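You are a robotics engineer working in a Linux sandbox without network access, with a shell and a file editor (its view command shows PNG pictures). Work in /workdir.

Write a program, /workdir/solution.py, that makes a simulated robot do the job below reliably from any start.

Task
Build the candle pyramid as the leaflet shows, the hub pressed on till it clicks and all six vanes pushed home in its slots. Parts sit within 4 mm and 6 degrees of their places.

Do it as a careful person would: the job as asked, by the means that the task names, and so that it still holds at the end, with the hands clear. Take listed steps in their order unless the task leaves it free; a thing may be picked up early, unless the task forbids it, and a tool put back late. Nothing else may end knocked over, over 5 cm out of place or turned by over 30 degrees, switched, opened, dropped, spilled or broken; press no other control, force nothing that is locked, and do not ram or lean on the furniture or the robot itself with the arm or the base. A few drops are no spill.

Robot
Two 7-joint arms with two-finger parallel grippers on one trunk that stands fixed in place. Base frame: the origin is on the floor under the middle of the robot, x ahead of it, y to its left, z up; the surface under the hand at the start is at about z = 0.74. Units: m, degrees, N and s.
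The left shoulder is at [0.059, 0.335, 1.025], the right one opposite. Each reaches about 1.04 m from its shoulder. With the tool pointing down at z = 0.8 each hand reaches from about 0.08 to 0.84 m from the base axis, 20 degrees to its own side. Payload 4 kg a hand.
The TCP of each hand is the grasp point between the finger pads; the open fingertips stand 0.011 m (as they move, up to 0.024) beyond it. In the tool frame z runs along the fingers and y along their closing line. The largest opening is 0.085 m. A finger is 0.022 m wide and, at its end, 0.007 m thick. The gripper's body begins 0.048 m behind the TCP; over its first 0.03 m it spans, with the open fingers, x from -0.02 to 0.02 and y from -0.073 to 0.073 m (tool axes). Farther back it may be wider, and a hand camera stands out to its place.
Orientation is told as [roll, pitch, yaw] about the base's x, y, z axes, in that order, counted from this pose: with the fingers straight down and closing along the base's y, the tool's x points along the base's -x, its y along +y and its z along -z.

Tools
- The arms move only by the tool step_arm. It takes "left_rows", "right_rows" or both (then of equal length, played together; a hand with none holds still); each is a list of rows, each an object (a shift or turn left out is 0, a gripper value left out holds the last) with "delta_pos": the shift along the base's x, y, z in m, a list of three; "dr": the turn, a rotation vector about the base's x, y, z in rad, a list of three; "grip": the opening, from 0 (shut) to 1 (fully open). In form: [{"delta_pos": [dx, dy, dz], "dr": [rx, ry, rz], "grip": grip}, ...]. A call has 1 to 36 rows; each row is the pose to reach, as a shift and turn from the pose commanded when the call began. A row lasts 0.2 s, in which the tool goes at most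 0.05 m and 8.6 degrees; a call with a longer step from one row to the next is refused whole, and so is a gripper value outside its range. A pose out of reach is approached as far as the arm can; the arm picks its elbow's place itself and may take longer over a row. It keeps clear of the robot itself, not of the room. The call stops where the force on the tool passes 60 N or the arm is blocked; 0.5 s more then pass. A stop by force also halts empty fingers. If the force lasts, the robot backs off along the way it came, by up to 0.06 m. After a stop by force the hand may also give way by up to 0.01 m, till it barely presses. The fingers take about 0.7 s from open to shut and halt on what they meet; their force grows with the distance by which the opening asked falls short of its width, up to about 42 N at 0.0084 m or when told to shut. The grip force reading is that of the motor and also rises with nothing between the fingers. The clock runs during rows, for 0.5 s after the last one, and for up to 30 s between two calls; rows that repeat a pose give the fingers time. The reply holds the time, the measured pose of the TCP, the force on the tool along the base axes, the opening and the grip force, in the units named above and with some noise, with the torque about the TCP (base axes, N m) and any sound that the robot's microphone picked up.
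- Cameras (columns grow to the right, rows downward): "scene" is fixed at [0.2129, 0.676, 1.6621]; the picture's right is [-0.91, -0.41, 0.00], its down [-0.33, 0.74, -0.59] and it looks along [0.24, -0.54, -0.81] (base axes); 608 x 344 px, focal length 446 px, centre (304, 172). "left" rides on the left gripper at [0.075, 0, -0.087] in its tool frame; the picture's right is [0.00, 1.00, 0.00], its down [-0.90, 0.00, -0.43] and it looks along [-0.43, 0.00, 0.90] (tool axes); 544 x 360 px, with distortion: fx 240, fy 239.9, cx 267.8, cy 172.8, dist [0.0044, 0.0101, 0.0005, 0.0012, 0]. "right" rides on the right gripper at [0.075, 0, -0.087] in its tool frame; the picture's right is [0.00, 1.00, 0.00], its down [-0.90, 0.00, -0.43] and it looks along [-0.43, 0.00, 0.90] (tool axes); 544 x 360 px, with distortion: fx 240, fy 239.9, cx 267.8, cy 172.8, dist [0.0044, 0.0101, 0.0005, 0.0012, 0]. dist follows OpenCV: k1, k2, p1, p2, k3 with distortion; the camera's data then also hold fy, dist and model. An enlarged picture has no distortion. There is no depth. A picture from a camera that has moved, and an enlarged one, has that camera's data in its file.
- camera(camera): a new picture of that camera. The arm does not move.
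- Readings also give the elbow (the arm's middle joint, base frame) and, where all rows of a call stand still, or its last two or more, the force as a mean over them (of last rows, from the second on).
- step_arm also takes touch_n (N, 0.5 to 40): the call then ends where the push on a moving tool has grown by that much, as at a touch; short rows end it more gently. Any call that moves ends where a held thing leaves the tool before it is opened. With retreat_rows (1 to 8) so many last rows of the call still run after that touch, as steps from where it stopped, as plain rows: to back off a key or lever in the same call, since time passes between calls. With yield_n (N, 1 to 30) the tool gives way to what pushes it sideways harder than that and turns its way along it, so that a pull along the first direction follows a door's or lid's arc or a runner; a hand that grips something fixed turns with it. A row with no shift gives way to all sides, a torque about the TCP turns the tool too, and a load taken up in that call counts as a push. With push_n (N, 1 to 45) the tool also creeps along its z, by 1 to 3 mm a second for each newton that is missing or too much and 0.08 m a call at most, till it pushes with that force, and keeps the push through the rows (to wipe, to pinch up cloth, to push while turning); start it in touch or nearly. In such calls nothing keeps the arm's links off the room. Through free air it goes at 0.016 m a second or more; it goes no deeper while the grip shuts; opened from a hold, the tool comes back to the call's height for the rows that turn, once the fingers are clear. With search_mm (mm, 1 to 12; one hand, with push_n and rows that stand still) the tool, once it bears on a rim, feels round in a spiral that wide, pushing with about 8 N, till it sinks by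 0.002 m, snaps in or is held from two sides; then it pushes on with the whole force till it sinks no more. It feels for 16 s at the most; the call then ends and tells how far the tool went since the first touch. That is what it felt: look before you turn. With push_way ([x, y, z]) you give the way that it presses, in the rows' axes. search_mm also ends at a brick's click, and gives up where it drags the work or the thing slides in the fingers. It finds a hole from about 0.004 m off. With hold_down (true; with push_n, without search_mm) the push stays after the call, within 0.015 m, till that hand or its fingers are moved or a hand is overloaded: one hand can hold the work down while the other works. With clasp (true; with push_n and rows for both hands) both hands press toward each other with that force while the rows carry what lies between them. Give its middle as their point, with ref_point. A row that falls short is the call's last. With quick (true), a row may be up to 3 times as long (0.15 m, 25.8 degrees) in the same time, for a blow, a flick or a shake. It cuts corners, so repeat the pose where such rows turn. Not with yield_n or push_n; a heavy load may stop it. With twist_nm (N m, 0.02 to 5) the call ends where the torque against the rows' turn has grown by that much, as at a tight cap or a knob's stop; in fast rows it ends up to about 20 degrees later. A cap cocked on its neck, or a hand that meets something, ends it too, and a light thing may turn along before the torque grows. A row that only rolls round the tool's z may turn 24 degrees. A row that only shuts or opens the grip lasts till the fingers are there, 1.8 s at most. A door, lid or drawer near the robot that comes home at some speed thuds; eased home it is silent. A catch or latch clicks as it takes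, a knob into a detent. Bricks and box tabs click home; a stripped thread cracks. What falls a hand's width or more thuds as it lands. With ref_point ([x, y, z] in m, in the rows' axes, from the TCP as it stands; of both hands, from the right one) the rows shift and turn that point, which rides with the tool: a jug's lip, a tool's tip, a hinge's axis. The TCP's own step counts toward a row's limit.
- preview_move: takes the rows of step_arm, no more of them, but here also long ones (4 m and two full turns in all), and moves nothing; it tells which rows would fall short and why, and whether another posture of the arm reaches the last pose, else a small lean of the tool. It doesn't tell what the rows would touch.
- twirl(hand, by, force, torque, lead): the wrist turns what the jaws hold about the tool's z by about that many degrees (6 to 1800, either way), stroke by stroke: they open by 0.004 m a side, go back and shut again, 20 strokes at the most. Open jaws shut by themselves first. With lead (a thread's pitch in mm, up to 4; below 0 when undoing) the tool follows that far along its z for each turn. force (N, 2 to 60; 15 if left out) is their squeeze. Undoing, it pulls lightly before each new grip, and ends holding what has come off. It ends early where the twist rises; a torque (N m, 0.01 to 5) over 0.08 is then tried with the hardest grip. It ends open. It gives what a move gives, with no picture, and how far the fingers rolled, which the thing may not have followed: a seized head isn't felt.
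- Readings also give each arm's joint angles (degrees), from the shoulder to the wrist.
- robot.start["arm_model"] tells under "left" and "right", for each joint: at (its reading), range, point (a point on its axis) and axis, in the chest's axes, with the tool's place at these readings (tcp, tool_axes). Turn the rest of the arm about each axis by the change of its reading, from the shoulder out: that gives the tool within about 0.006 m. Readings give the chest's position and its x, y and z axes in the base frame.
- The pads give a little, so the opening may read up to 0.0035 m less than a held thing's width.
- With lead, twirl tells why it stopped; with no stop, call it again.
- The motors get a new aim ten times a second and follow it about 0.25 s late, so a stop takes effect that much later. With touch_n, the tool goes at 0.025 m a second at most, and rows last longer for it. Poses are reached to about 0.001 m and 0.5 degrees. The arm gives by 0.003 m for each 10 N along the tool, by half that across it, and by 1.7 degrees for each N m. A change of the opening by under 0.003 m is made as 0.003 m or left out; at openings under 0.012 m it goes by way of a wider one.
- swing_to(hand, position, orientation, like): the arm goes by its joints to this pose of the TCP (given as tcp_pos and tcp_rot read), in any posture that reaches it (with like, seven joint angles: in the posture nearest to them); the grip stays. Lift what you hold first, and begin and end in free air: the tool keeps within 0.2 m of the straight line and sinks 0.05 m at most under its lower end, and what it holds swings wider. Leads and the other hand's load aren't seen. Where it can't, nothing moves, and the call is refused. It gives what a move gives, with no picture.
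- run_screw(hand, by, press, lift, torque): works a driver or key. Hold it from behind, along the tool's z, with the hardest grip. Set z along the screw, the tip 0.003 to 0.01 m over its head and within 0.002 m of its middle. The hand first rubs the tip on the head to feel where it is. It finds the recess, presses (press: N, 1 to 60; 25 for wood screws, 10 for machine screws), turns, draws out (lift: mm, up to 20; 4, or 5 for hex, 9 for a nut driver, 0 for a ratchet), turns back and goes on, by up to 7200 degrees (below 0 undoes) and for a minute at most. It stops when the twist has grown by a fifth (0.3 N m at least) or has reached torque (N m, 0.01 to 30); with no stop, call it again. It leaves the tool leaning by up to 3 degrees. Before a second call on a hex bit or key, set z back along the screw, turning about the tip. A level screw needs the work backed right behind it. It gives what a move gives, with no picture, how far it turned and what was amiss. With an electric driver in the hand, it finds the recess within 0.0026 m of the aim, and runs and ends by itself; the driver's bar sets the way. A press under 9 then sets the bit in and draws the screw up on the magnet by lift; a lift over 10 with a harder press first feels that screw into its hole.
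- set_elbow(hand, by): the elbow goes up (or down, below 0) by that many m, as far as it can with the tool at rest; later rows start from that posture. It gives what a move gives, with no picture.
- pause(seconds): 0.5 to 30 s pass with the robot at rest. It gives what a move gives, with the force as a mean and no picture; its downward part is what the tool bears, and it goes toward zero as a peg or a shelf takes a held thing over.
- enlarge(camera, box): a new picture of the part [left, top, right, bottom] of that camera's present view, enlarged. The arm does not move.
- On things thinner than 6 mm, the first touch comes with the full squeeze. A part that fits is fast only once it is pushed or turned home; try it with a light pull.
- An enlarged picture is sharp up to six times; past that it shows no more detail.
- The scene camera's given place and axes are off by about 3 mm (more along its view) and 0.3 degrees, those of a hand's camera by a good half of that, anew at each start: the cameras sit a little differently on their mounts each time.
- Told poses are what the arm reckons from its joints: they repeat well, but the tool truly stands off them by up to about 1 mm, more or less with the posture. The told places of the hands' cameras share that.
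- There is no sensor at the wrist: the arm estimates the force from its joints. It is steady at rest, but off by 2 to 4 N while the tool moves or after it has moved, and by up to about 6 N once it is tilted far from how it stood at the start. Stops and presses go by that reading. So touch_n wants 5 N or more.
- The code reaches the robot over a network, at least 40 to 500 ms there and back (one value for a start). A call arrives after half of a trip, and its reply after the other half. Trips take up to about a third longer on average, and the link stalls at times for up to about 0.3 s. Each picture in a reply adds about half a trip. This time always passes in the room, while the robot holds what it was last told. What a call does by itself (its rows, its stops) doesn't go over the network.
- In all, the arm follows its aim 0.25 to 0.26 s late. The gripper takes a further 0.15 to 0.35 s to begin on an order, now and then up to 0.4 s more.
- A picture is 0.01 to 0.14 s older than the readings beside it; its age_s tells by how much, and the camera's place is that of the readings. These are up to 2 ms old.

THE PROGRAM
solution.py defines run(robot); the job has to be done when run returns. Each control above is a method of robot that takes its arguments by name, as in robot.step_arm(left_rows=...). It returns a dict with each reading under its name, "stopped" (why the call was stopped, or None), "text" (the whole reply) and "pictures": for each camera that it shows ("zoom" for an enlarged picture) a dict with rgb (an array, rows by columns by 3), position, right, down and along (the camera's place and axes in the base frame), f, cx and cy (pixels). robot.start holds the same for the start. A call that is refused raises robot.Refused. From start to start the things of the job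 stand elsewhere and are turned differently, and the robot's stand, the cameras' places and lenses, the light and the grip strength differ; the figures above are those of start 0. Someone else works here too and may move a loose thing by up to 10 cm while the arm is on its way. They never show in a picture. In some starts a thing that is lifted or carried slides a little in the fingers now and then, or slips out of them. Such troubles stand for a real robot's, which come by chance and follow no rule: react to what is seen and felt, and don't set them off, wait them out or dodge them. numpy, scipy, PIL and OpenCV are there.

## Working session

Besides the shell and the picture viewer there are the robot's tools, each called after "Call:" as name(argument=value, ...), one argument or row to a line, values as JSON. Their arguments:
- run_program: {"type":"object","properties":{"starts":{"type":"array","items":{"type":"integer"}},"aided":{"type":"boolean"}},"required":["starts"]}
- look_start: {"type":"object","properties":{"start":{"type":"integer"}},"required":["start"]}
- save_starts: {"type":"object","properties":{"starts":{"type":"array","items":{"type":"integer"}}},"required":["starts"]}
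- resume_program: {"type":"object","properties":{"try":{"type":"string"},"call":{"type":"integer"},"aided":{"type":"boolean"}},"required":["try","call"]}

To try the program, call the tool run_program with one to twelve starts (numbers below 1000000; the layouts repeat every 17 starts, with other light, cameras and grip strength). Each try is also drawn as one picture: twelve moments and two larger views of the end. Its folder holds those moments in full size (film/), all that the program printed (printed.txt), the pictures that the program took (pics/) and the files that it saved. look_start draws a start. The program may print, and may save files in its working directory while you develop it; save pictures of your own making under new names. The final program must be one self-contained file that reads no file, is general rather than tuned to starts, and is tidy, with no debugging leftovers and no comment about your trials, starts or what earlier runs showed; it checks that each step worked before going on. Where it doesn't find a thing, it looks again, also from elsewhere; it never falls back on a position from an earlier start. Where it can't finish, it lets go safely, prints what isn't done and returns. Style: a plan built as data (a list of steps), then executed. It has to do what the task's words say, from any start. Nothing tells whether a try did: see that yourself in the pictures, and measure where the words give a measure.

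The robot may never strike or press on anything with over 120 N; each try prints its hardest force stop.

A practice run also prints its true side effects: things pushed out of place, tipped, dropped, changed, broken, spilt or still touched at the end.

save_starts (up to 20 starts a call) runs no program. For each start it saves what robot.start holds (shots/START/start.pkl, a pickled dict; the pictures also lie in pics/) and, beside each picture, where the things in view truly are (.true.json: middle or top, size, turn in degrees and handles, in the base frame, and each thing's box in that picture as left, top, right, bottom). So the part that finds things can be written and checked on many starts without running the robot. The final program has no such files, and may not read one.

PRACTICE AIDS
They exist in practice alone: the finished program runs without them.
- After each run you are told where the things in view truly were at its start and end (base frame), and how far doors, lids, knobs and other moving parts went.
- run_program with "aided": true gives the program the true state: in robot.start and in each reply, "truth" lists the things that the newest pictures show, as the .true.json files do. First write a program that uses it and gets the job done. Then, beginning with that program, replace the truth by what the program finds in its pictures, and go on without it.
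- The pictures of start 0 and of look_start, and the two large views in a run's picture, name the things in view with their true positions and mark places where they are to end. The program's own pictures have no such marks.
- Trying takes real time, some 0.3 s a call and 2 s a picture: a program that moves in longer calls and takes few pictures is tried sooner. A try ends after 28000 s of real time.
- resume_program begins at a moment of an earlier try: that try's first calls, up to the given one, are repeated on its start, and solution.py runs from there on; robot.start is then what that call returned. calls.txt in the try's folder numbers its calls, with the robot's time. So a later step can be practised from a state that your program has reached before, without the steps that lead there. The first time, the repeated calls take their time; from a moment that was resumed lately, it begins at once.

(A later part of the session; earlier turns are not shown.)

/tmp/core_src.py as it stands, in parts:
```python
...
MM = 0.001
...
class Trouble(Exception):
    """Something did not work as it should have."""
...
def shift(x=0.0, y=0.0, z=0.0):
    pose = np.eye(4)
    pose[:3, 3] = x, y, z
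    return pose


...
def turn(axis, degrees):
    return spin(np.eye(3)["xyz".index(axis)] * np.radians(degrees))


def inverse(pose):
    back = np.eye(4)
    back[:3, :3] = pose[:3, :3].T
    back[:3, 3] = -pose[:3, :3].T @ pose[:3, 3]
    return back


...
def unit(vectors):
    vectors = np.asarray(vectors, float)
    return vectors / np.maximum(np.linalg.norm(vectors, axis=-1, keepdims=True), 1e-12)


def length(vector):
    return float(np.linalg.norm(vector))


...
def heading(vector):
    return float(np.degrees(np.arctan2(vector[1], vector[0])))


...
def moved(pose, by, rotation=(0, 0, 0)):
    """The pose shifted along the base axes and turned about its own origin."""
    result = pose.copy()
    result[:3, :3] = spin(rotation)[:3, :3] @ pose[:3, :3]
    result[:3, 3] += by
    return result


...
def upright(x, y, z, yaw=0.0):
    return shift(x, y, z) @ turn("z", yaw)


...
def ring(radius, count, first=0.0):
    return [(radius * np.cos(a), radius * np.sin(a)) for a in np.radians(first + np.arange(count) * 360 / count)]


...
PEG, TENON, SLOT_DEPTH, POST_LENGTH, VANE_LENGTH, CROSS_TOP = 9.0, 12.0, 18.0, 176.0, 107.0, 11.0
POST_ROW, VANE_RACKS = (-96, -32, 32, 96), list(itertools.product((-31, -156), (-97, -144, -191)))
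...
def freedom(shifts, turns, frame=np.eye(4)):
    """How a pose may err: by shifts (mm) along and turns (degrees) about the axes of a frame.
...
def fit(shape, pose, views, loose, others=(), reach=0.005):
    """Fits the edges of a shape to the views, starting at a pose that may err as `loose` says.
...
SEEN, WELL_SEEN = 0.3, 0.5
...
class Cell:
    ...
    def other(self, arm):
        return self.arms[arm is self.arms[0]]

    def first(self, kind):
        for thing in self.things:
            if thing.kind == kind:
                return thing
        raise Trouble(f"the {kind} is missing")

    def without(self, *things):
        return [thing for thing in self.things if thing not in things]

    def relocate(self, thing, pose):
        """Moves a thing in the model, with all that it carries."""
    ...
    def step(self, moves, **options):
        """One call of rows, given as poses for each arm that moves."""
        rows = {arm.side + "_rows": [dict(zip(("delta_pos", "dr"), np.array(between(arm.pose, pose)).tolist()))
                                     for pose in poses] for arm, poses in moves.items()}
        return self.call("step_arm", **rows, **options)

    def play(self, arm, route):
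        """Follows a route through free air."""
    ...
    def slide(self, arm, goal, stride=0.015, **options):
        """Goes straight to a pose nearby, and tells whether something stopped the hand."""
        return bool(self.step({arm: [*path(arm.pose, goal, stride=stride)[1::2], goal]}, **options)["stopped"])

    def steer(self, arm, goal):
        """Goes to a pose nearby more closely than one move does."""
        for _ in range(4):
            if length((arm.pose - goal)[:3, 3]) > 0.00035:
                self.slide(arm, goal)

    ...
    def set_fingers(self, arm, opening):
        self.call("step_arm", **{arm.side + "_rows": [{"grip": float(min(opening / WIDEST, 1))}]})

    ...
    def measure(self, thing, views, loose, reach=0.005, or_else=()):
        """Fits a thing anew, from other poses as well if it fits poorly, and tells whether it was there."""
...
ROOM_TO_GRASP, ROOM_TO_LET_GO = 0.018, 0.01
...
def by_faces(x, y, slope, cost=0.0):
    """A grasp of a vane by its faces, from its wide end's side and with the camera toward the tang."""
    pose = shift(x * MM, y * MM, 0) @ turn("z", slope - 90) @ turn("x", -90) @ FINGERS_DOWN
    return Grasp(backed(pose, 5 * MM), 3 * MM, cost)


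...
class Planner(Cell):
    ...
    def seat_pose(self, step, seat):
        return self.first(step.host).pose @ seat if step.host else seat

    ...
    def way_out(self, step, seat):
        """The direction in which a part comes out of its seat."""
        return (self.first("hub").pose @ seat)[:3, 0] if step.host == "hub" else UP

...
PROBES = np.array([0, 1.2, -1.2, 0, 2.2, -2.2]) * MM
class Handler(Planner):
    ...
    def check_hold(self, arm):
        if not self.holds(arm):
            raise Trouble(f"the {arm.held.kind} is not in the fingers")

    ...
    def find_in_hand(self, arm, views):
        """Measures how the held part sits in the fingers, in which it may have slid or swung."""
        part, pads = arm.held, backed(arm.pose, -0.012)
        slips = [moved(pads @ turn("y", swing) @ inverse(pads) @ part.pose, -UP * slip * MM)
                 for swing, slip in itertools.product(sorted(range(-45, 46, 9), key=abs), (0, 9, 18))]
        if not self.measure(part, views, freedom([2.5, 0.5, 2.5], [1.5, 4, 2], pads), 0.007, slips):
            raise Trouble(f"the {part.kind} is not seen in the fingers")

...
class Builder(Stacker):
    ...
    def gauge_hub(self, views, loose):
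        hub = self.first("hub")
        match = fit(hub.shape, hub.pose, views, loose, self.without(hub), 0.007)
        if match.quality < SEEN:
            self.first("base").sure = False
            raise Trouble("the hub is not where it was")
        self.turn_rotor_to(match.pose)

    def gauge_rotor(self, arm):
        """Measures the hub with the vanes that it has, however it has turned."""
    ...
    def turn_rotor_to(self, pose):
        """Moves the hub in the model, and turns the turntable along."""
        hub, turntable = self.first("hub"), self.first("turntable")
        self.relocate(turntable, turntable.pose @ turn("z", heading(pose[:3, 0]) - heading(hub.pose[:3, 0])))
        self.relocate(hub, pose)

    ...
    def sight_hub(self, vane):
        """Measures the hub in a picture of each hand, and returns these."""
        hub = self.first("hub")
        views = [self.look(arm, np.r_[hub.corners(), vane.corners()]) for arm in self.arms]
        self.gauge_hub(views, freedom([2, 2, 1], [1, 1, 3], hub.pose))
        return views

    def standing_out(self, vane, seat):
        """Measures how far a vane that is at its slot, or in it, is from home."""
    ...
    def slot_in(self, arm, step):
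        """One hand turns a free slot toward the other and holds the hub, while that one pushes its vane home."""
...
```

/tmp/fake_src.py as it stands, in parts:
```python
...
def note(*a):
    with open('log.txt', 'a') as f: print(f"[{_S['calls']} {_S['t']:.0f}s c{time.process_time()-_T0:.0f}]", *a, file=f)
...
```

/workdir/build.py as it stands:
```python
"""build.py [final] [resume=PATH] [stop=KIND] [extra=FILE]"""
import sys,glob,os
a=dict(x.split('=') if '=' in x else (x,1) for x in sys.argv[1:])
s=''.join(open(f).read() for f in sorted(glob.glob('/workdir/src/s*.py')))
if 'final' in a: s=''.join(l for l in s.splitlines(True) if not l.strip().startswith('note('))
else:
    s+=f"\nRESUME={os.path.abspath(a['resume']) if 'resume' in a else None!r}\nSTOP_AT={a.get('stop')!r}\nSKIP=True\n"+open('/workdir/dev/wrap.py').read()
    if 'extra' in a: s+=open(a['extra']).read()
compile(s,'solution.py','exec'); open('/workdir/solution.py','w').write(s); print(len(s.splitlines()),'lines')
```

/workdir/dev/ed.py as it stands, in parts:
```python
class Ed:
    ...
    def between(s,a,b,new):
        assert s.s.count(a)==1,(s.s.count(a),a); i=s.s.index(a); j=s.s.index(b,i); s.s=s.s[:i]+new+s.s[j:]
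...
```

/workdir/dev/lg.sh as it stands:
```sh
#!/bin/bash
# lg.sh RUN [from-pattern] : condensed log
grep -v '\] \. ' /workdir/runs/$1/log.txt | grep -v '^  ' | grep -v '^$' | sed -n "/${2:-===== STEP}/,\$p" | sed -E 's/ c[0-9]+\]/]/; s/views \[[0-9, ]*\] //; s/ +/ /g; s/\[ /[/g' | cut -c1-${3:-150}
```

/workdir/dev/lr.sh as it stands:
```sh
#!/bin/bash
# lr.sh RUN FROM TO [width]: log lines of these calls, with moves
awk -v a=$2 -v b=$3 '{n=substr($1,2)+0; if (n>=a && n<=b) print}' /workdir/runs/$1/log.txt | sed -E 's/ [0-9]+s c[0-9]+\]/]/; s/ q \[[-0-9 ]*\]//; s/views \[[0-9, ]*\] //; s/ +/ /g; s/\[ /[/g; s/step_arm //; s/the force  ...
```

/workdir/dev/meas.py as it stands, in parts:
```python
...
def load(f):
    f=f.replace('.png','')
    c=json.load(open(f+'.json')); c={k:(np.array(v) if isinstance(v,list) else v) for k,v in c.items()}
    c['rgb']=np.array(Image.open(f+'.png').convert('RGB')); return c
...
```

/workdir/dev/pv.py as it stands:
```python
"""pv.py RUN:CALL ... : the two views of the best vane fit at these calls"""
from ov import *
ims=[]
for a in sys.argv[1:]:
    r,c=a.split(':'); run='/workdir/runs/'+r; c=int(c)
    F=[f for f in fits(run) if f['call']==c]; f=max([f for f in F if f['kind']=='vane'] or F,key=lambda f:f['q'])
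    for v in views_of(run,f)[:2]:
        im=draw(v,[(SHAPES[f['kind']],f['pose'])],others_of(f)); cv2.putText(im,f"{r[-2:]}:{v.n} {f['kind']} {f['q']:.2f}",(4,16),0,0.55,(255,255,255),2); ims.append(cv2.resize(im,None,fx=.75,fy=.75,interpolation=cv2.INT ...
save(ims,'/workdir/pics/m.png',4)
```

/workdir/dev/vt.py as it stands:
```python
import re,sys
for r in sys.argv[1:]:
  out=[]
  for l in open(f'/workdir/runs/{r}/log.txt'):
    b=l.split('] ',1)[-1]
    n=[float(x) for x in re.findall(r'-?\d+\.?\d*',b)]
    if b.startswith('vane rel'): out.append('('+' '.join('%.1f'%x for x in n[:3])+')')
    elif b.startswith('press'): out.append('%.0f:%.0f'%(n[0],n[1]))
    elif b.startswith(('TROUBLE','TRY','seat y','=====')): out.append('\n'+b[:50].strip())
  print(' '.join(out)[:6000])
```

```bash
cd /workdir; dev/lr.sh 024_start33 768 775 130 | grep -v "^\[[0-9]*\] fit"; echo; dev/lr.sh 024_start28 477 498 130 | grep -v "^\[[0-9]*\] fit" | grep -vE "^\[(48[6-9]|49[0-5])\]"
```

```text
[768] . left 2 [0.5771 0.0808 1.0034] [0.7 -12.1 -59.6] F [24.3 17.1 0.0] w 0.018 
[768] . right 2 [0.4708 -0.0007 0.9698] [-48.7 19.7 -170.2] F [-27.1 -16.8 -2.1] w 0.0 
[768] press 2.5 mm 28.5 N side 2.7 hub [1.9 1.2 3. ]
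[769] . left 2 [0.5775 0.0807 1.0058] [0.4 -12.0 -59.0] F [27.2 18.6 1.1] w 0.018 
[769] . right 2 [0.4714 -0.001 0.9732] [-48.6 19.4 -170.0] F [-30.1 -18.2 -4.6] w 0.0 
[769] press 2.4 mm 31.8 N side 5.0 hub [2.3 1.1 5.4]
[770] . left 2 [0.5773 0.0824 1.0055] [0.5 -12.3 -59.2] F [30.1 20.9 1.3] w 0.018 
[770] . right 2 [0.4727 -0.0014 0.9753] [-48.6 19.4 -169.9] F [-33.5 -20.2 -5.4] w 0.0 
[770] press 2.2 mm 35.8 N side 5.8 hub [2.1 2.8 5.1]
[771] . left 2 [0.5798 0.0807 1.0055] [0.7 -11.9 -59.5] F [32.6 23.2 0.1] w 0.018 
[771] . right 2 [0.4723 0.0007 0.9764] [-48.7 19.8 -170.0] F [-36.2 -22.7 -2.9] w 0.0 
[771] press 2.7 mm 39.4 N side 3.5 hub [4.6 1.1 5.1]
[772] . left 5 [0.5801 0.0812 1.0044] [1.1 -11.7 -59.6] F [1.7 2.1 -1.7] w 0.018 
[772] . right 5 [0.4729 0.0003 0.9758] [-48.8 19.9 -170.1] F [-2.8 -1.4 -2.6] w 0.0 
[772] eased [0.6 -0.5 -3. ] [1.7 2.1 -1.7] [4.9 1.6 4. ]
[773] . right 2 [0.4616 -0.0069 0.9762] [-48.9 20.1 -170.2] F [-0.5 1.8 -1.7] w 0.0 
[775] TROUBLE the hub is not where it was | in gauge_hub < sight_hub < standing_out < push_home < slot_in <

[477] . left 2 [0.5429 -0.0105 0.999] [1.5 -11.7 -65.2] F [24.3 12.9 0.9] w 0.0177 
[477] . right 2 [0.4236 -0.0744 0.9726] [-47.7 19.7 -178.2] F [-27.8 -12.7 0.1] w 0.0 
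[477] press 5.5 mm 30.6 N side 0.8 hub [4.1 2.3 0.2]
[478] . left 2 [0.5424 -0.0103 0.9998] [0.8 -11.9 -65.4] F [30.0 14.2 -1.4] w 0.0177 
[478] . right 2 [0.4239 -0.0739 0.9714] [-47.9 20.2 -178.3] F [-30.3 -15.7 -1.9] w 0.0 
[478] press 4.7 mm 34.1 N side 3.5 hub [3.6 2.5 1. ]
[479] . left 2 [0.5426 -0.0095 1.0019] [1.2 -11.8 -65.0] F [33.4 15.8 -0.9] w 0.0177 
[479] . right 2 [0.4252 -0.0738 0.9725] [-47.7 20.1 -177.9] F [-35.3 -17.1 -3.1] w 0.0 
[479] press 3.9 mm 39.2 N side 4.3 hub [3.8 3.3 3.1]
[480] . left 5 [0.5425 -0.0097 1.0005] [1.0 -11.8 -64.9] F [2.5 1.6 -0.9] w 0.0177 
[480] . right 5 [0.425 -0.0749 0.9723] [-47.2 20.2 -177.6] F [-1.0 0.4 -1.5] w 0.0 
[480] eased [-1.3 0.9 -2.1] [2.5 1.6 -0.9] [3.7 3.1 1.7]
[481] . right 2 [0.4128 -0.0799 0.9729] [-47.2 20.2 -177.7] F [1.4 -0.2 0.9] w 0.0 
[483] vane rel [-0.87 0.41 0.77] [1.28 1.65 -0.06] 0.65
[484] . left 1 0.32588235294117646 [0.5426 -0.0095 1.0023] [1.1 -11.8 -64.9] F [0.5 0.8 0.0] w 0.0276 
[485] . left 6 [0.5353 0.0035 1.0702] [1.1 -11.8 -64.9] F [1.1 0.0 0.4] w 0.0276 
[485] ===== STEP vane
[496] . left 21 [0.5289 0.0603 1.0721] [3.7 -9.7 -85.4] F [0.5 0.6 2.6] w 0.0365 
[497] . left 4 [0.5388 0.0017 1.0587] [0.2 -11.9 -63.6] F [0.5 0.9 0.3] w 0.0365 
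[498] TROUBLE the hub is not where it was | in gauge_hub < gauge_rotor < take_knob < slot_in < carry_out < 
[498] gauge_rotor[1] hub q 0.16 n 170 moved [-0.64 -0.87 0.06] [0.01 -0.07 -0.07] -> [537.11 -17.18 948.8 ] tilt 0.1@-171 yaw 26.7
[498] RECOVER False
```

```bash
cd /workdir; python3 - <<'E'
import json,glob
f=sorted(glob.glob('shots/3/pics/*.true.json'))
for x in f:
    d=json.load(open(x)); 
    d=d if isinstance(d,list) else d.get('things',d)
    print(x,[t.get('name') for t in d])
    print([t for t in d if 'vane' in t.get('name','')][:2])
E
ls runs/024_start26/state_* runs/024_start33/state_* | sed 's/.*start//' | tr '\n' ' '; cat dev/ed.py; sed -n '/^def fit(/,/^def [a-z_]*(/p' src/s3_fit.py
```

```text
shots/3/pics/000_left.true.json ['pyramid base', 'pyramid turntable', 'skep figure', 'apple tree figure', 'turned post', 'beeswax candle', 'turned post', 'beeswax candle', 'turned post', 'beeswax candle', 'turned post', 'beeswax candle', 'pyramid cross', 'pyramid vane', 'pyramid vane', 'pyramid vane']
[{'name': 'pyramid vane', 'centre': [0.415, -0.257, 0.771], 'size': [0.107, 0.048, 0.003], 'yaw': -113.0, 'tilt': 90, 'foot_top_z': [0.739, 0.804], 'box': [-24, 47, -14, 53]}, {'name': 'pyramid vane', 'centre': [0.366, -0.373, 0.771], 'size': [0.107, 0.048, 0.003], 'yaw': -113.0, 'tilt': 90, 'foot_top_z': [0.739, 0.804]}]
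shots/3/pics/000_right.true.json ['pyramid base', 'pyramid turntable', 'skep figure', 'apple tree figure', 'turned post', 'beeswax candle', 'turned post', 'beeswax candle', 'turned post', 'beeswax candle', 'turned post', 'beeswax candle', 'pyramid cross', 'pyramid vane', 'pyramid vane', 'pyramid vane']
[{'name': 'pyramid vane', 'centre': [0.415, -0.257, 0.771], 'size': [0.107, 0.048, 0.003], 'yaw': -113.0, 'tilt': 90, 'foot_top_z': [0.739, 0.804], 'box': [217, 43, 290, 78]}, {'name': 'pyramid vane', 'centre': [0.366, -0.373, 0.771], 'size': [0.107, 0.048, 0.003], 'yaw': -113.0, 'tilt': 90, 'foot_top_z': [0.739, 0.804], 'box': [114, -7, 206, 38]}]
shots/3/pics/000_scene.true.json ['pyramid base', 'pyramid turntable', 'skep figure', 'apple tree figure', 'turned post', 'beeswax candle', 'turned post', 'beeswax candle', 'turned post', 'beeswax candle', 'turned post', 'beeswax candle', 'pyramid cross', 'pyramid vane', 'pyramid vane', 'pyramid vane']
[{'name': 'pyramid vane', 'centre': [0.415, -0.257, 0.771], 'size': [0.107, 0.048, 0.003], 'yaw': -113.0, 'tilt': 90, 'foot_top_z': [0.739, 0.804], 'box': [406, 198, 446, 223]}, {'name': 'pyramid vane', 'centre': [0.366, -0.373, 0.771], 'size': [0.107, 0.048, 0.003], 'yaw': -113.0, 'tilt': 90, 'foot_top_z': [0.739, 0.804], 'box': [451, 226, 494, 252]}]
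26/state_126.pkl 26/state_148.pkl 26/state_169.pkl 26/state_189.pkl 26/state_207.pkl 26/state_230.pkl 26/state_265.pkl 26/state_268.pkl 26/state_298.pkl 26/state_300.pkl 26/state_331.pkl 26/state_341.pkl 26/state_344.pkl 26/state_365.pkl 26/state_386.pkl 26/state_39.pkl 26/state_410.pkl 26/state_440.pkl 26/state_494.pkl 26/state_544.pkl 26/state_609.pkl 26/state_668.pkl 26/state_67.pkl 26/state_734.pkl 26/state_739.pkl 26/state_758.pkl 26/state_760.pkl 26/state_779.pkl 26/state_780.pkl 26/state_791.pkl 26/state_792.pkl 26/state_818.pkl 26/state_819.pkl 26/state_821.pkl 26/state_850.pkl 26/state_95.pkl 33/state_122.pkl 33/state_143.pkl 33/state_161.pkl 33/state_179.pkl 33/state_198.pkl 33/state_220.pkl 33/state_242.pkl 33/state_263.pkl 33/state_284.pkl 33/state_302.pkl 33/state_318.pkl 33/state_323.pkl 33/state_368.pkl 33/state_39.pkl 33/state_418.pkl 33/state_484.pkl 33/state_538.pkl 33/state_572.pkl 33/state_577.pkl 33/state_634.pkl 33/state_65.pkl 33/state_693.pkl 33/state_777.pkl 33/state_782.pkl 33/state_813.pkl 33/state_814.pkl 33/state_815.pkl 33/state_816.pkl 33/state_818.pkl 33/state_834.pkl 33/state_836.pkl 33/state_861.pkl 33/state_94.pkl class Ed:
    def __init__(s,name): s.p=__import__('glob').glob(f'/workdir/src/{name}*.py')[0]; s.s=open(s.p).read()
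    def __enter__(s): return s
    def __call__(s,a,b):
        assert s.s.count(a)==1,(s.s.count(a),a); s.s=s.s.replace(a,b)
    def between(s,a,b,new):
        assert s.s.count(a)==1,(s.s.count(a),a); i=s.s.index(a); j=s.s.index(b,i); s.s=s.s[:i]+new+s.s[j:]
    def __exit__(s,e,*_):
        if not e: open(s.p,'w').write(s.s)
def fit(shape, pose, views, loose, others=(), reach=0.005):
    """Fits the edges of a shape to the views, starting at a pose that may err as `loose` says.

    Among several views each may be off a little by itself, as the arm's posture makes it.
    """
    count, start, centre = loose.shape[1], pose, carry(pose, shape.middle)
    own = np.split(np.eye(3 * len(views)) * POSTURE_ERROR * (len(views) > 1), len(views))
    total, rng = np.zeros(count + 3 * len(views)), np.random.default_rng(0)
    for stage, span in enumerate([reach] * (reach > 0.0035) + [min(reach, 0.003), 0.0012]):
        scans = [Scan(view, shape, moved(pose, off @ total[count:]), others, span) for view, off in zip(views, own)]
        slopes = np.concatenate([np.c_[np.c_[scan.normals, np.cross(scan.points, scan.normals)] @ loose, scan.normals @ off]
                                 for scan, off in zip(scans, own)])
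        if len(slopes) < 15:
            return Match(start, 0.0, len(slopes), loose @ loose.T)
        error = np.zeros_like(total)
        if stage == 0:
            error[:count] = best_guess(scans, slopes[:, :count], rng)
        for width in span * np.array([0.25, 0.25, 0.18, 0.18, 0.14, 0.14]):
            misses, weights, widths = edge_equations(scans, slopes, error, width)
            trust = weights / widths ** 2 * min(1.0, 60 / len(slopes))
            information = slopes.T @ (slopes * trust[:, None]) + np.eye(len(total))
            error += np.linalg.solve(information, slopes.T @ (trust * misses) - (total + error))
        total += error
        pose = twisted(start, loose @ total[:count], centre)
    covariance = loose @ np.linalg.inv(information)[:count, :count] @ loose.T
    return Match(pose, float(np.mean(np.minimum(weights / 0.5, 1))), len(slopes), covariance)


def mounting_errors(base, views):
```

```bash
cd /workdir
cd dev; python3 - <<'E'
from ed import Ed
with Ed('s8') as r:
    r('''PROBES = np.array([0, 1.2, -1.2, 0, 2.2, -2.2]) * MM
''','''PROBES = np.array([0, 1.1, -1.1, 2.1, -2.1, 0.5, -0.5]) * MM
''')
    r("self.anchor, self.flaws = None, []","self.anchor, self.aside, self.flaws = None, 0.3 * MM, []")
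    r.between('''    def gauge_hub(self''','''    def gauge_rotor(''','''    def gauge_hub(self, views, loose):
        """Measures the hub. Where it stands farther out than the shaft's play lets it, the base has slid."""
        hub, base, before = self.first("hub"), self.first("base"), self.first("hub").pose
        if not self.measure(hub, views, loose, 0.007, [moved(before, [x, y, 0]) for x, y in ring(0.006, 6)]):
            base.sure = False
            raise Trouble("the hub is not where it was")
        pose, off = hub.pose, (hub.pose - self.first("cross").pose)[:3, 3] * [1, 1, 0]
        self.relocate(hub, before)
        self.relocate(base, moved(base.pose, unit(off) * max(length(off) - SHAFT_PLAY * MM, 0)))
        self.turn_rotor_to(pose)

''')
    r('''        self.relocate(hub, upright(*self.first("cross").pose[:2, 3], hub.pose[2, 3], heading(hub.pose[:3, 0])))
''','''        self.relocate(hub, upright(*hub.pose[:3, 3], heading(hub.pose[:3, 0])))
''')
    r.between('''    def standing_out(''','''    def slot_in(''','''    def standing_out(self, vane, seat):
        """Measures how far a vane that is at its slot, or in it, is from home. One that is let go shows how the hub is turned."""
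        views, hub, best = self.sight_hub(vane), self.first("hub"), None
        for yaw in (0, -5, 5, -10, 10, -15, 15) if vane.built else (0,):
            for out in (0, 6, 12, 18) if not best or best.quality < WELL_SEEN else ():
                pose = hub.pose @ turn("z", yaw) @ seat @ shift(out * MM)
                match = fit(vane.shape, pose, views, freedom([2.5, 1, 1], [2, 3, 3], pose @ shift(0.01)), self.without(vane), 0.01)
                best = match if not best or match.quality > best.quality else best
        if best.quality < SEEN:
            raise Trouble("the vane is not at its slot")
        if vane.built:
            self.turn_rotor_to(hub.pose @ turn("z", heading(best.pose[:3, 0]) - heading((hub.pose @ seat)[:3, 0])))
        self.relocate(vane, best.pose)
        note("vane rel", (inverse(hub.pose @ seat) @ vane.pose)[:3, 3] / MM, np.degrees(between(np.eye(4), inverse(hub.pose @ seat) @ vane.pose)[1]), "%.2f" % best.quality, "yaw %.1f" % heading(hub.pose[:3, 0]))
        return (inverse(hub.pose @ seat) @ vane.pose)[0, 3]

    def press(self, arm, goal, way, limit):
        """Drives a hand toward the goal till it pushes that hard, while the other one keeps the hub in its place.

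        Both arms give under the push, so they are steered against that, and are then let back together.
        The pushing hand yields to a hard force from the side.
        """
        holder, calm = self.other(arm), arm.force
        rest, given = holder.pose, {hand: np.zeros(6) for hand in self.arms}
        for _ in range(30):
            target, strayed = moved(goal, (holder.pose - rest)[:3, 3]), (holder.pose - self.anchor)[:3, 3]
            left, push = (target - arm.pose)[:3, 3] @ way, (calm - arm.force) @ way
            note("press", "%.1f mm %.1f N" % (left / MM, push), "side %.1f" % length(np.cross(calm - arm.force, way)), "hub", strayed / MM)
            if left < 0.001 or push > limit:
                break
            side, stride = arm.force - calm + push * way, min(left, 0.003)
            back = strayed * (length(strayed) > 0.0007) + way * stride / 2 * (push > 5)
            aims = {arm: moved(target, unit(side) * 0.0005 * max(length(side) - 4, 0) - way * (left - stride)),
                    holder: moved(rest, (holder.pose - rest)[:3, 3] - back) if length(back) else holder.pose}
            if self.step({hand: [aim] * 2 for hand, aim in aims.items()})["stopped"]:
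                given = {hand: np.zeros(6) for hand in self.arms}
                break
            for hand, aim in aims.items():
                given[hand] += np.concatenate(between(hand.pose, aim))
        if push > 4:
            back = np.r_[(holder.pose - self.anchor)[:3, 3], 0, 0, 0]
            self.step({hand: [moved(hand.pose, *np.split(-(given[hand] + back) * share, 2)) for share in np.linspace(0.2, 1, 5)]
                       for hand in self.arms})
        note("eased", arm.force - calm, holder.force, (holder.pose - self.anchor)[:3, 3] / MM)

    def find_slot(self, arm, step, seat):
        """Feels for the slot with the held vane under a light push, and returns how far from home it is then."""
        vane, out = arm.held, self.way_out(step, seat)
        try:
            for aside in self.aside + PROBES:
                front = seat @ shift(step.depth + 0.0025, 0, aside)
                for _ in range(3):
                    if length((vane.pose - self.seat_pose(step, front))[:3, 3]) > 0.0008:
                        self.steer(arm, self.seat_pose(step, front) @ inverse(arm.grip))
                        self.find_in_hand(arm, self.sight_hub(vane))
                note("TRY", aside / MM, (inverse(self.seat_pose(step, seat)) @ vane.pose)[:3, 3] / MM)
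                for force in (10, 19):
                    self.press(arm, self.seat_pose(step, front) @ shift(-0.011) @ inverse(arm.grip), -out, force)
                    self.check_hold(arm)
                    left = self.standing_out(vane, seat)
                    if left < step.depth - 0.005:
                        self.aside = (self.aside + (inverse(self.seat_pose(step, seat)) @ vane.pose)[2, 3]) / 2 + 0.1 * MM
                        return left
                    if left > step.depth - 0.002:
                        break
            raise Trouble("the vane does not go into its slot")
        except Trouble:
            self.slide(arm, moved(arm.pose, out * 0.025))
            raise

    def push_home(self, arm, step, seat, left):
        """Pushes the vane on as far as the grip bears, and then by its end with the side of the shut fingers."""
        vane, out, flaw = arm.held, self.way_out(step, seat), "a vane's last millimetres"
        self.press(arm, moved(arm.pose, -out * (left + 0.004)), -out, 29)
        arm.held, vane.host, vane.built, vane.pose = None, self.first("hub"), True, self.seat_pose(step, seat)
        self.flaws.append(flaw)
        self.set_fingers(arm, arm.width + ROOM_TO_LET_GO)
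        self.slide(arm, moved(arm.pose, out * 0.065))
        left = self.standing_out(vane, seat)
        self.set_fingers(arm, 0)
        for force in (step.force, step.force + 8, step.force + 8):
            route = next(filter(None, (self.route(arm, vane.pose @ shift(0.008) @ pusher) for pusher in PUSHERS)), None)
            if not route:
                break
            self.play(arm, route)
            self.press(arm, moved(arm.pose, -vane.pose[:3, 0] * (left + 0.022)), -vane.pose[:3, 0], force)
            self.slide(arm, moved(arm.pose, vane.pose[:3, 0] * 0.02))
            left = self.standing_out(vane, seat)
            if left < 0.0015:
                break
        vane.pose = self.seat_pose(step, seat)
        if left < 0.002:
            self.flaws.remove(flaw)

''')
with Ed('s7') as r:
    r('''# Holds on the knob''','''# Poses of the shut fingers with their side at a vane's end. The steeper they stand, the less they slide off.
PUSHERS = [by_faces(VANE_LENGTH, 0, slope).pose @ shift(-10.5 * MM, 0, -13 * MM) for slope in (90, 80, 70, 60, 50)]

# Holds on the knob''')
    r("SLOT_DEPTH * MM, 36)]","SLOT_DEPTH * MM, 33)]")
with Ed('s2') as r:
    r("POST_ROW, VANE_RACKS =","SHAFT_PLAY = 3.5\nPOST_ROW, VANE_RACKS =")
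E
cd ..; python3 build.py resume=runs/024_start26/state_668.pkl; python3 -c "import solution"; cat dev/sm.py | head -30
```

```text
2290 lines
"""sm.py RUNPREFIX: one short summary per start"""
import sys,glob,re,numpy as np
for pre in sys.argv[1:]:
  for d in sorted(glob.glob(f'/workdir/runs/{pre}*'),key=lambda s:int(s.split('start')[1])):
    L=open(d+'/log.txt').read().splitlines(); step='survey'; out=[]; vanes=[]; last=None; worst={}; push=[]; n=0
    num=lambda s:[float(x) for x in re.findall(r'-?\d+\.?\d*',s)]
    for l in L+['[] ===== STEP end']:
        head=re.sub(r' c\d+\]',']',l.split('] ')[0]+']'); body=l.split('] ',1)[-1]
        if '===== STEP' in l:
            if last is not None: vanes.append('%.1f/%d'%(last,max(push or [0]))); last=None; push=[]
            step=l.split()[-1]
        elif body.startswith('TROUBLE'): out.append(f'   {head} {step}: {body[8:130]}')
        elif 'heard' in l and 'snap' not in l and body.startswith('.'): out.append(f'   {head} {step}: '+l[l.index('heard'):][:30])
        elif body.startswith('vane rel'): last=num(body)[0]
        elif body.startswith('press'): push.append(num(body)[1])
        elif body.startswith('left at'):
            v=num(body); w=worst.setdefault(step,[0,0,0]); worst[step]=[max(w[0],np.hypot(*v[:2])),max(w[1],v[2],key=abs),max(w[2],v[3])]
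        elif body.startswith('touch ') and num(body)[2]>4: out.append(f'   {head} {body}')
        elif 'Error' in l: out.append('   '+l[:150])
    end=[l for l in L if l.endswith('END')]
    print(d.split('/')[-1],end[-1].split(']')[0]+']' if end else 'unfinished','vanes',' '.join(vanes),'|',' '.join(f'{k[:4]} {a:.1f},{b:.1f},{c:.0f}°' for k,(a,b,c) in worst.items()))
    if out: print('\n'.join(out[:14]))
```

Call:
resume_program(
  try="024_start26",
  call=668,
)

```text
start 26: the program ran to its end; ended at 1364 s after 180 calls; force stops 0; side effects: none; picture: runs/025_start26/film.png
truly, at the start (base frame, m): pyramid base middle [0.493, 0.056, 0.758], turned -89.0 degrees; pyramid turntable middle [0.666, 0.446, 0.844], turned -128.0 degrees; skep figure middle [0.399, 0.529, 0.753], turned 174.0 degrees; apple tree figure middle [0.313, 0.034, 0.773], turned 179.0 degrees; turned post middle [0.472, 0.46, 0.844], turned -91.0 degrees; beeswax candle middle [0.387, 0.461, 0.79], turned -91.0 degrees; turned post middle [0.471, 0.396, 0.844], turned -91.0 degrees; beeswax candle middle [0.386, 0.397, 0.79], turned -91.0 degrees; turned post middle [0.47, 0.332, 0.844], turned -91.0 degrees; beeswax candle middle [0.385, 0.333, 0.79], turned -91.0 degrees; turned post middle [0.47, 0.268, 0.844], turned -91.0 degrees; beeswax candle middle [0.385, 0.269, 0.79], turned -91.0 degrees; pyramid cross middle [0.539, -0.278, 0.77], turned -95.0 degrees; pyramid vane middle [0.451, -0.167, 0.771], turned -95.0 degrees; pyramid vane middle [0.44, -0.292, 0.771], turned -95.0 degrees; pyramid vane middle [0.405, -0.163, 0.771], turned -95.0 degrees
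truly, at the end (base frame, m): pyramid base middle [0.472, 0.074, 0.758], turned -88.0 degrees; pyramid turntable middle [0.472, 0.074, 0.862], turned 4.0 degrees; skep figure middle [0.502, 0.075, 0.805], turned -69.0 degrees; apple tree figure middle [0.442, 0.072, 0.815], turned -20.0 degrees; turned post middle [0.54, 0.076, 0.845], turned -177.0 degrees; beeswax candle middle [0.531, 0.138, 0.793], turned -57.0 degrees; turned post middle [0.474, 0.006, 0.845], turned -102.0 degrees; beeswax candle middle [0.411, 0.008, 0.793], turned 123.0 degrees; turned post middle [0.404, 0.071, 0.845], turned -42.0 degrees; beeswax candle middle [0.407, 0.132, 0.793], turned 32.0 degrees; turned post middle [0.469, 0.141, 0.845], turned -102.0 degrees; beeswax candle middle [0.536, 0.014, 0.793], turned -73.0 degrees; pyramid cross middle [0.471, 0.073, 0.925], turned -88.0 degrees; pyramid vane middle [0.507, 0.018, 0.961], turned -58.0 degrees; pyramid vane middle [0.538, 0.077, 0.961], turned 2.0 degrees; pyramid vane middle [0.405, 0.071, 0.961], turned -178.0 degrees
```

```bash
cd /workdir; python3 dev/sm.py 025; dev/lg.sh 025_start26 "STEP" 130 | grep -vE "^\[[0-9]+ [0-9]+s\] (fit|press|find_in)" | tail -42; python3 dev/vt.py 025_start26
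```

```text
025_start26 [848 1364s c14] vanes -0.3/37 0.6/18 | 
[668 0s] ===== STEP vane
[670 1128s] GRASP right vane [349.5 -229.01 762.59] tilt 90.0@175 yaw -95.4 lean 30 vs axis 90 cost 0.7 room 18
[680 1145s] gauge_rotor[1] hub q 0.61 n 461 moved [-0. -0.02 0.25] [-0.17 0.12 -0.38] -> [471.01 72.54 949.5 ] tilt 0.2@33 yaw -84
[703 1176s] TRY 0.3 [20.4 -0.5 0.7]
[709 1183s] eased [0. -2. -1.] [-2.8 -1. -1.6] [0.2 -0.1 0. ]
[711 1183s] vane rel [9.28 0.07 -0.09] [-0.42 0.19 0.1 ] 0.70 yaw 20.9
[718 1191s] eased [-0.4 -1. 3.4] [-2.6 -0.6 -0.4] [0.4 -0.4 0. ]
[722 1194s] vane rel [-0.1 -0.22 -0.44] [1. -0.69 0.69] 0.70 yaw 23.0
[735 1211s] eased [-1.3 -3.1 -0.1] [-1.9 3.1 0.1] [-0.2 0.7 0.1]
[738 1212s] vane rel [-0.26 -0.18 -0.55] [0.95 -0.83 0.84] 0.62 yaw 24.7
[740 1216s] ===== STEP vane
[741 1224s] GRASP right vane [361.37 -104.57 762.6 ] tilt 90.0@175 yaw -95.4 lean 4 vs axis 90 cost 3.2 room 18
[751 1240s] gauge_rotor[1] hub q 0.60 n 556 moved [-0.04 -0.08 0.15] [0.07 0.11 -0.3 ] -> [470.75 72.44 949.51] tilt 0.2@-18 yaw 2
[781 1269s] TRY 0.20445310153019403 [19.85 -0.24 -0.5 ]
[787 1276s] eased [-0.6 0.1 -0.4] [-1.2 -0.9 0.3] [0. -0.1 -0.3]
[789 1276s] vane rel [6.65 -0.04 0.13] [0.16 0.35 0.35] 0.61 yaw 8.7
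[796 1284s] eased [-2.6 -1.6 1.9] [-1.3 -0.5 -1.5] [0.1 0.4 -0.1]
[800 1287s] vane rel [0.66 -0.22 -0.56] [-0.06 -0.65 0.65] 0.65 yaw 8.8
[814 1302s] eased [0.5 -0.4 1.4] [-1.6 0.9 -0.3] [0.1 -0.3 0.2]
[817 1303s] vane rel [0.58 -0.35 -0.3 ] [0.67 -0.55 0.55] 0.60 yaw 19.1
[824 1319s] gauge_rotor[1] hub q 0.57 n 671 moved [-0.14 0.1 0.19] [-0.04 -0.12 0.06] -> [471.25 73.05 949.35] tilt 0.1@120 yaw 19
[834 1331s] gauge_rotor[1] hub q 0.57 n 601 moved [-0.07 0.13 0.17] [-0.07 -0.14 -0.05] -> [471.26 73.44 949.49] tilt 0.1@157 yaw 
[845 1356s] audit candle 0.43 103
[845 1356s] audit candle 0.49 117
[845 1356s] audit candle 0.51 107
[845 1356s] audit candle 0.49 117
[845 1356s] audit vane 0.60 139
[845 1356s] audit vane 0.75 192
[845 1356s] audit vane 0.35 242
[845 1356s] audit vane 0.49 221
[845 1356s] audit vane 0.50 235
[845 1356s] audit vane 0.46 291
[845 1356s] audit tree 0.57 91
[845 1356s] audit skep 0.40 324
[845 1356s] RECOVER True
[848 1364s] END

===== STEP vane 
TRY 0.3 [20.4 -0.5  0.7] 11:0 8:0 7:3 7:6 2:9 -0:9 (9.3 0.1 -0.1) 13:0 13:4 13:8 13:14 12:18 7:19 -2:14 (-0.1 -0.2 -0.4) 22:0 18:0 15:-1 14:3 13:6 13:12 13:17 13:21 13:27 13:33 12:37 (-0.3 -0.2 -0.6) 
===== STEP vane 
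TRY 0.20445310153019403 [19.85 -0.24 -0.5 ] 10:0 7:-0 6:2 5:5 5:9 -3:6 (6.7 -0.0 0.1) 11:0 10:3 11:6 10:11 10:15 9:18 0:15 (0.7 -0.2 -0.6) 23:0 20:0 16:-0 15:3 11:1 7:-1 5:-1 2:-0 1:3 1:4 1:6 0:7 (0.6 -0.3 -0.3)
```

View /workdir/runs/025_start26/film.png

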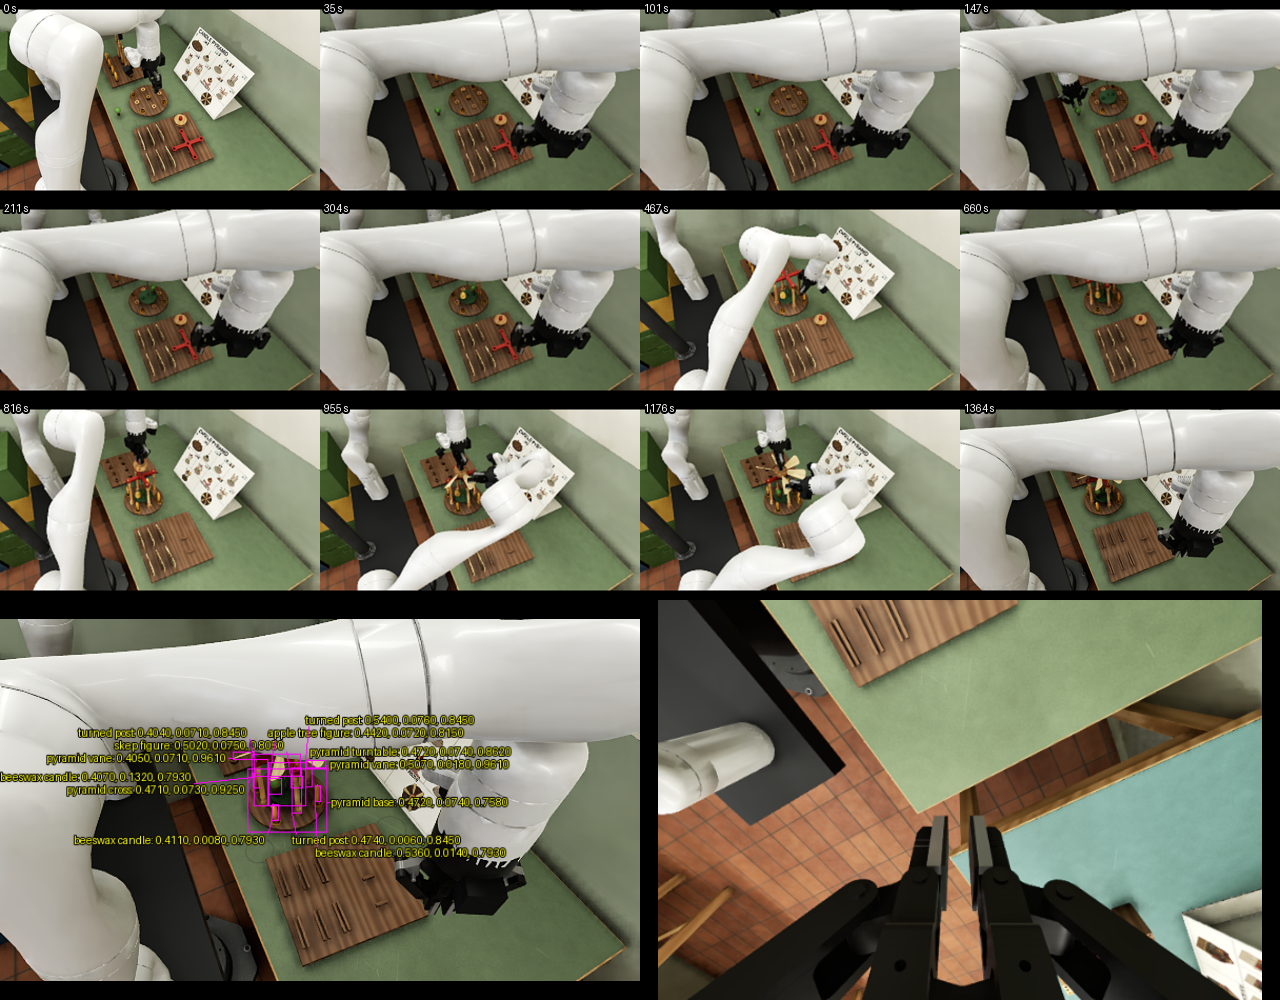

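```bash
cd /workdir; dev/lr.sh 025_start26 801 815 112 | grep -E "\] \. " ; dev/lr.sh 025_start26 724 728 112 | grep -E "\] \. "; cd dev; python3 pv.py 025_start26:799 025_start26:800 025_start26:816 025_start26:817
```

```text
[801] . right 1 0.0 [0.3094 0.0332 0.9749] [-45.3 4.0 -174.5] F [0.1 2.6 0.0] w 0.0 
[802] . right 3 [0.3356 0.0385 0.975] [-45.2 -1.0 -171.2] F [-0.4 3.2 -1.6] w 0.0 
[803] . left 2 [0.4712 0.0723 0.9996] [-0.1 -0.1 -79.9] F [-1.7 -0.7 -1.2] w 0.0177 
[803] . right 2 [0.3383 0.0398 0.975] [-45.2 -1.0 -171.2] F [-0.7 3.0 -1.8] w 0.0 
[804] . left 2 [0.4712 0.0723 0.9996] [-0.1 -0.1 -79.9] F [-1.8 -0.6 -1.1] w 0.0177 
[804] . right 2 [0.3417 0.0393 0.9751] [-45.2 -1.0 -171.2] F [-0.1 3.1 -1.4] w 0.0 
[805] . left 2 [0.4715 0.0723 0.9999] [-0.1 -0.1 -79.8] F [-0.3 0.2 -0.8] w 0.018 
[805] . right 2 [0.3434 0.0395 0.9758] [-45.3 -1.1 -171.1] F [-3.6 4.0 -1.1] w 0.0 
[806] . left 2 [0.4711 0.0723 0.9999] [-0.1 -0.1 -79.8] F [-1.6 0.9 -0.9] w 0.018 
[806] . right 2 [0.3476 0.0391 0.975] [-45.3 -1.1 -171.2] F [-1.3 3.8 -0.2] w 0.0 
[807] . left 2 [0.4712 0.0723 0.9999] [-0.1 -0.1 -79.9] F [-2.2 0.6 -0.1] w 0.018 
[807] . right 2 [0.3509 0.0412 0.9748] [-44.9 -0.6 -171.2] F [0.3 3.3 -0.5] w 0.0 
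[808] . left 2 [0.4712 0.0723 0.9999] [-0.2 -0.1 -79.9] F [-2.2 0.6 0.0] w 0.018 
[808] . right 2 [0.3532 0.0415 0.9749] [-45.2 -1.0 -171.2] F [0.3 3.0 -0.4] w 0.0 
[809] . left 2 [0.4712 0.0723 0.9998] [-0.2 -0.1 -79.9] F [-2.2 0.6 0.2] w 0.018 
[809] . right 2 [0.356 0.0416 0.9752] [-45.2 -1.0 -171.2] F [-0.2 2.7 -0.5] w 0.0 
[810] . left 2 [0.4715 0.0725 0.9998] [-0.1 -0.1 -79.8] F [-1.2 0.9 0.0] w 0.018 
[810] . right 2 [0.357 0.0421 0.9757] [-45.1 -1.0 -171.2] F [-3.0 1.6 2.9] w 0.0 
[811] . left 2 [0.4717 0.0725 0.9998] [0.0 -0.1 -79.7] F [0.0 1.0 0.0] w 0.018 
[811] . right 2 [0.3574 0.0418 0.9758] [-45.1 -1.1 -171.1] F [-4.4 1.4 3.1] w 0.0 
[812] . left 2 [0.4719 0.0723 0.9998] [0.0 0.0 -80.1] F [0.4 2.3 1.2] w 0.018 
[812] . right 2 [0.3574 0.0421 0.9758] [-45.1 -1.1 -171.2] F [-5.8 0.1 5.4] w 0.0 
[813] . left 2 [0.4714 0.0726 0.9997] [0.3 -0.1 -79.9] F [3.2 2.3 0.6] w 0.018 
[813] . right 2 [0.3578 0.0416 0.976] [-45.1 -1.2 -171.1] F [-7.3 0.1 4.0] w 0.0 
[814] . left 5 [0.4713 0.0717 0.9999] [0.2 0.0 -80.0] F [-1.6 0.9 -0.3] w 0.018 
[814] . right 5 [0.3581 0.0413 0.9767] [-45.2 -1.0 -171.3] F [0.1 2.8 -0.2] w 0.0 
[815] . right 3 [0.338 0.0383 0.977] [-44.9 -1.2 -171.0] F [0.4 3.5 -0.7] w 0.0 
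[724] . right 15 [0.4646 -0.0708 0.9728] [-44.9 6.8 -104.2] F [0.2 2.0 0.4] w 0.0 
[725] . left 2 [0.4704 0.0724 0.9974] [-0.1 0.2 -9.5] F [-3.2 -0.3 -0.6] w 0.018 
[725] . right 2 [0.4657 -0.0672 0.9733] [-44.9 6.8 -104.2] F [-0.3 1.8 0.9] w 0.0 
[726] . left 2 [0.4704 0.0724 0.9974] [-0.1 0.2 -9.5] F [-3.2 -0.4 -0.5] w 0.018 
[726] . right 2 [0.4647 -0.0643 0.9721] [-44.9 6.8 -104.2] F [0.6 2.6 0.3] w 0.0 
[727] . left 2 [0.4706 0.0731 0.9975] [0.1 0.1 -9.3] F [-2.3 1.7 -0.4] w 0.018 
[727] . right 2 [0.4658 -0.0618 0.9739] [-44.9 6.7 -104.1] F [-0.2 -0.8 1.5] w 0.0 
[728] . left 2 [0.4706 0.0735 0.9974] [0.1 0.1 -9.3] F [-2.1 2.9 -0.9] w 0.018 
[728] . right 2 [0.4663 -0.0613 0.9738] [-44.9 6.7 -104.0] F [-1.1 -4.0 4.6] w 0.0 Traceback (most recent call last):
  File "/workdir/dev/pv.py", line 6, in <module>
    F=[f for f in fits(run) if f['call']==c]; f=max([f for f in F if f['kind']=='vane'] or F,key=lambda f:f['q'])
                                                ~~~^^^^^^^^^^^^^^^^^^^^^^^^^^^^^^^^^^^^^^^^^^^^^^^^^^^^^^^^^^^^^^
ValueError: max() iterable argument is empty
```

View /workdir/dev/pics/m.png

```text
The path /workdir/dev/pics/m.png does not exist. Please provide a valid path.
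```

```bash
cd /workdir; cat dev/pv.py; cat mont.py; ls runs/025_start26/pics | tail -32 | tr '\n' ' '
```

```text
"""pv.py RUN:CALL ... : the two views of the best vane fit at these calls"""
from ov import *
ims=[]
for a in sys.argv[1:]:
    r,c=a.split(':'); run='/workdir/runs/'+r; c=int(c)
    F=[f for f in fits(run) if f['call']==c]; f=max([f for f in F if f['kind']=='vane'] or F,key=lambda f:f['q'])
    for v in views_of(run,f)[:2]:
        im=draw(v,[(SHAPES[f['kind']],f['pose'])],others_of(f)); cv2.putText(im,f"{r[-2:]}:{v.n} {f['kind']} {f['q']:.2f}",(4,16),0,0.55,(255,255,255),2); ims.append(cv2.resize(im,None,fx=.75,fy=.75,interpolation=cv2.INTER_AREA))
save(ims,'/workdir/pics/m.png',4)
import sys
from PIL import Image
def mont(files,out,cols=2,scale=1):
    ims=[Image.open(f).convert('RGB') for f in files]
    w=max(i.width for i in ims);h=max(i.height for i in ims)
    rows=(len(ims)+cols-1)//cols
    W=Image.new('RGB',(w*cols,h*rows))
    for i,m in enumerate(ims): W.paste(m,((i%cols)*w,(i//cols)*h))
    if scale!=1: W=W.resize((int(W.width*scale),int(W.height*scale)),Image.LANCZOS)
    W.save(out)
if __name__=='__main__':
    mont(sys.argv[4:],sys.argv[1],int(sys.argv[2]),float(sys.argv[3]))
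833_zoom.json 833_zoom.png 834_zoom.json 834_zoom.png 839_zoom.json 839_zoom.png 840_zoom.json 840_zoom.png 847_zoom.json 847_zoom.png 848_zoom.json 848_zoom.png 858_zoom.json 858_zoom.png 859_zoom.json 859_zoom.png 875_zoom.json 875_zoom.png 876_zoom.json 876_zoom.png 884_zoom.json 884_zoom.png 894_zoom.json 894_zoom.png 896_zoom.json 896_zoom.png 899_zoom.json 899_zoom.png 903_zoom.json 903_zoom.png 905_zoom.json 905_zoom.png 
```

```bash
cd /workdir; P=runs/025_start26/pics; python3 mont.py pics/m.png 2 1 $P/858_zoom.png $P/859_zoom.png $P/875_zoom.png $P/876_zoom.png; sed -n '/def views_of/,/^def /p' dev/ov.py
```

```text
def views_of(run,f):
    out=[]
    for d in f['views']:
        rgb=pic_of(run,d)
        T=d['told']; v=View(dict(rgb=rgb,position=T[:3,3],right=T[:3,0],down=T[:3,1],along=T[:3,2],f=d['f'],cx=d['centre'][0]+.5,cy=d['centre'][1]+.5),d['side'],np.eye(4),[Thing('hand',p,hand_shape(o)) for p,o in d.get('hands') or [(d['tool'],d['opening'])]]); v.camera=d['camera']; v.n=d['n']; out.append(v)
    return out
def fits(run): return pickle.load(open(run+'/fits.pkl','rb'))
```

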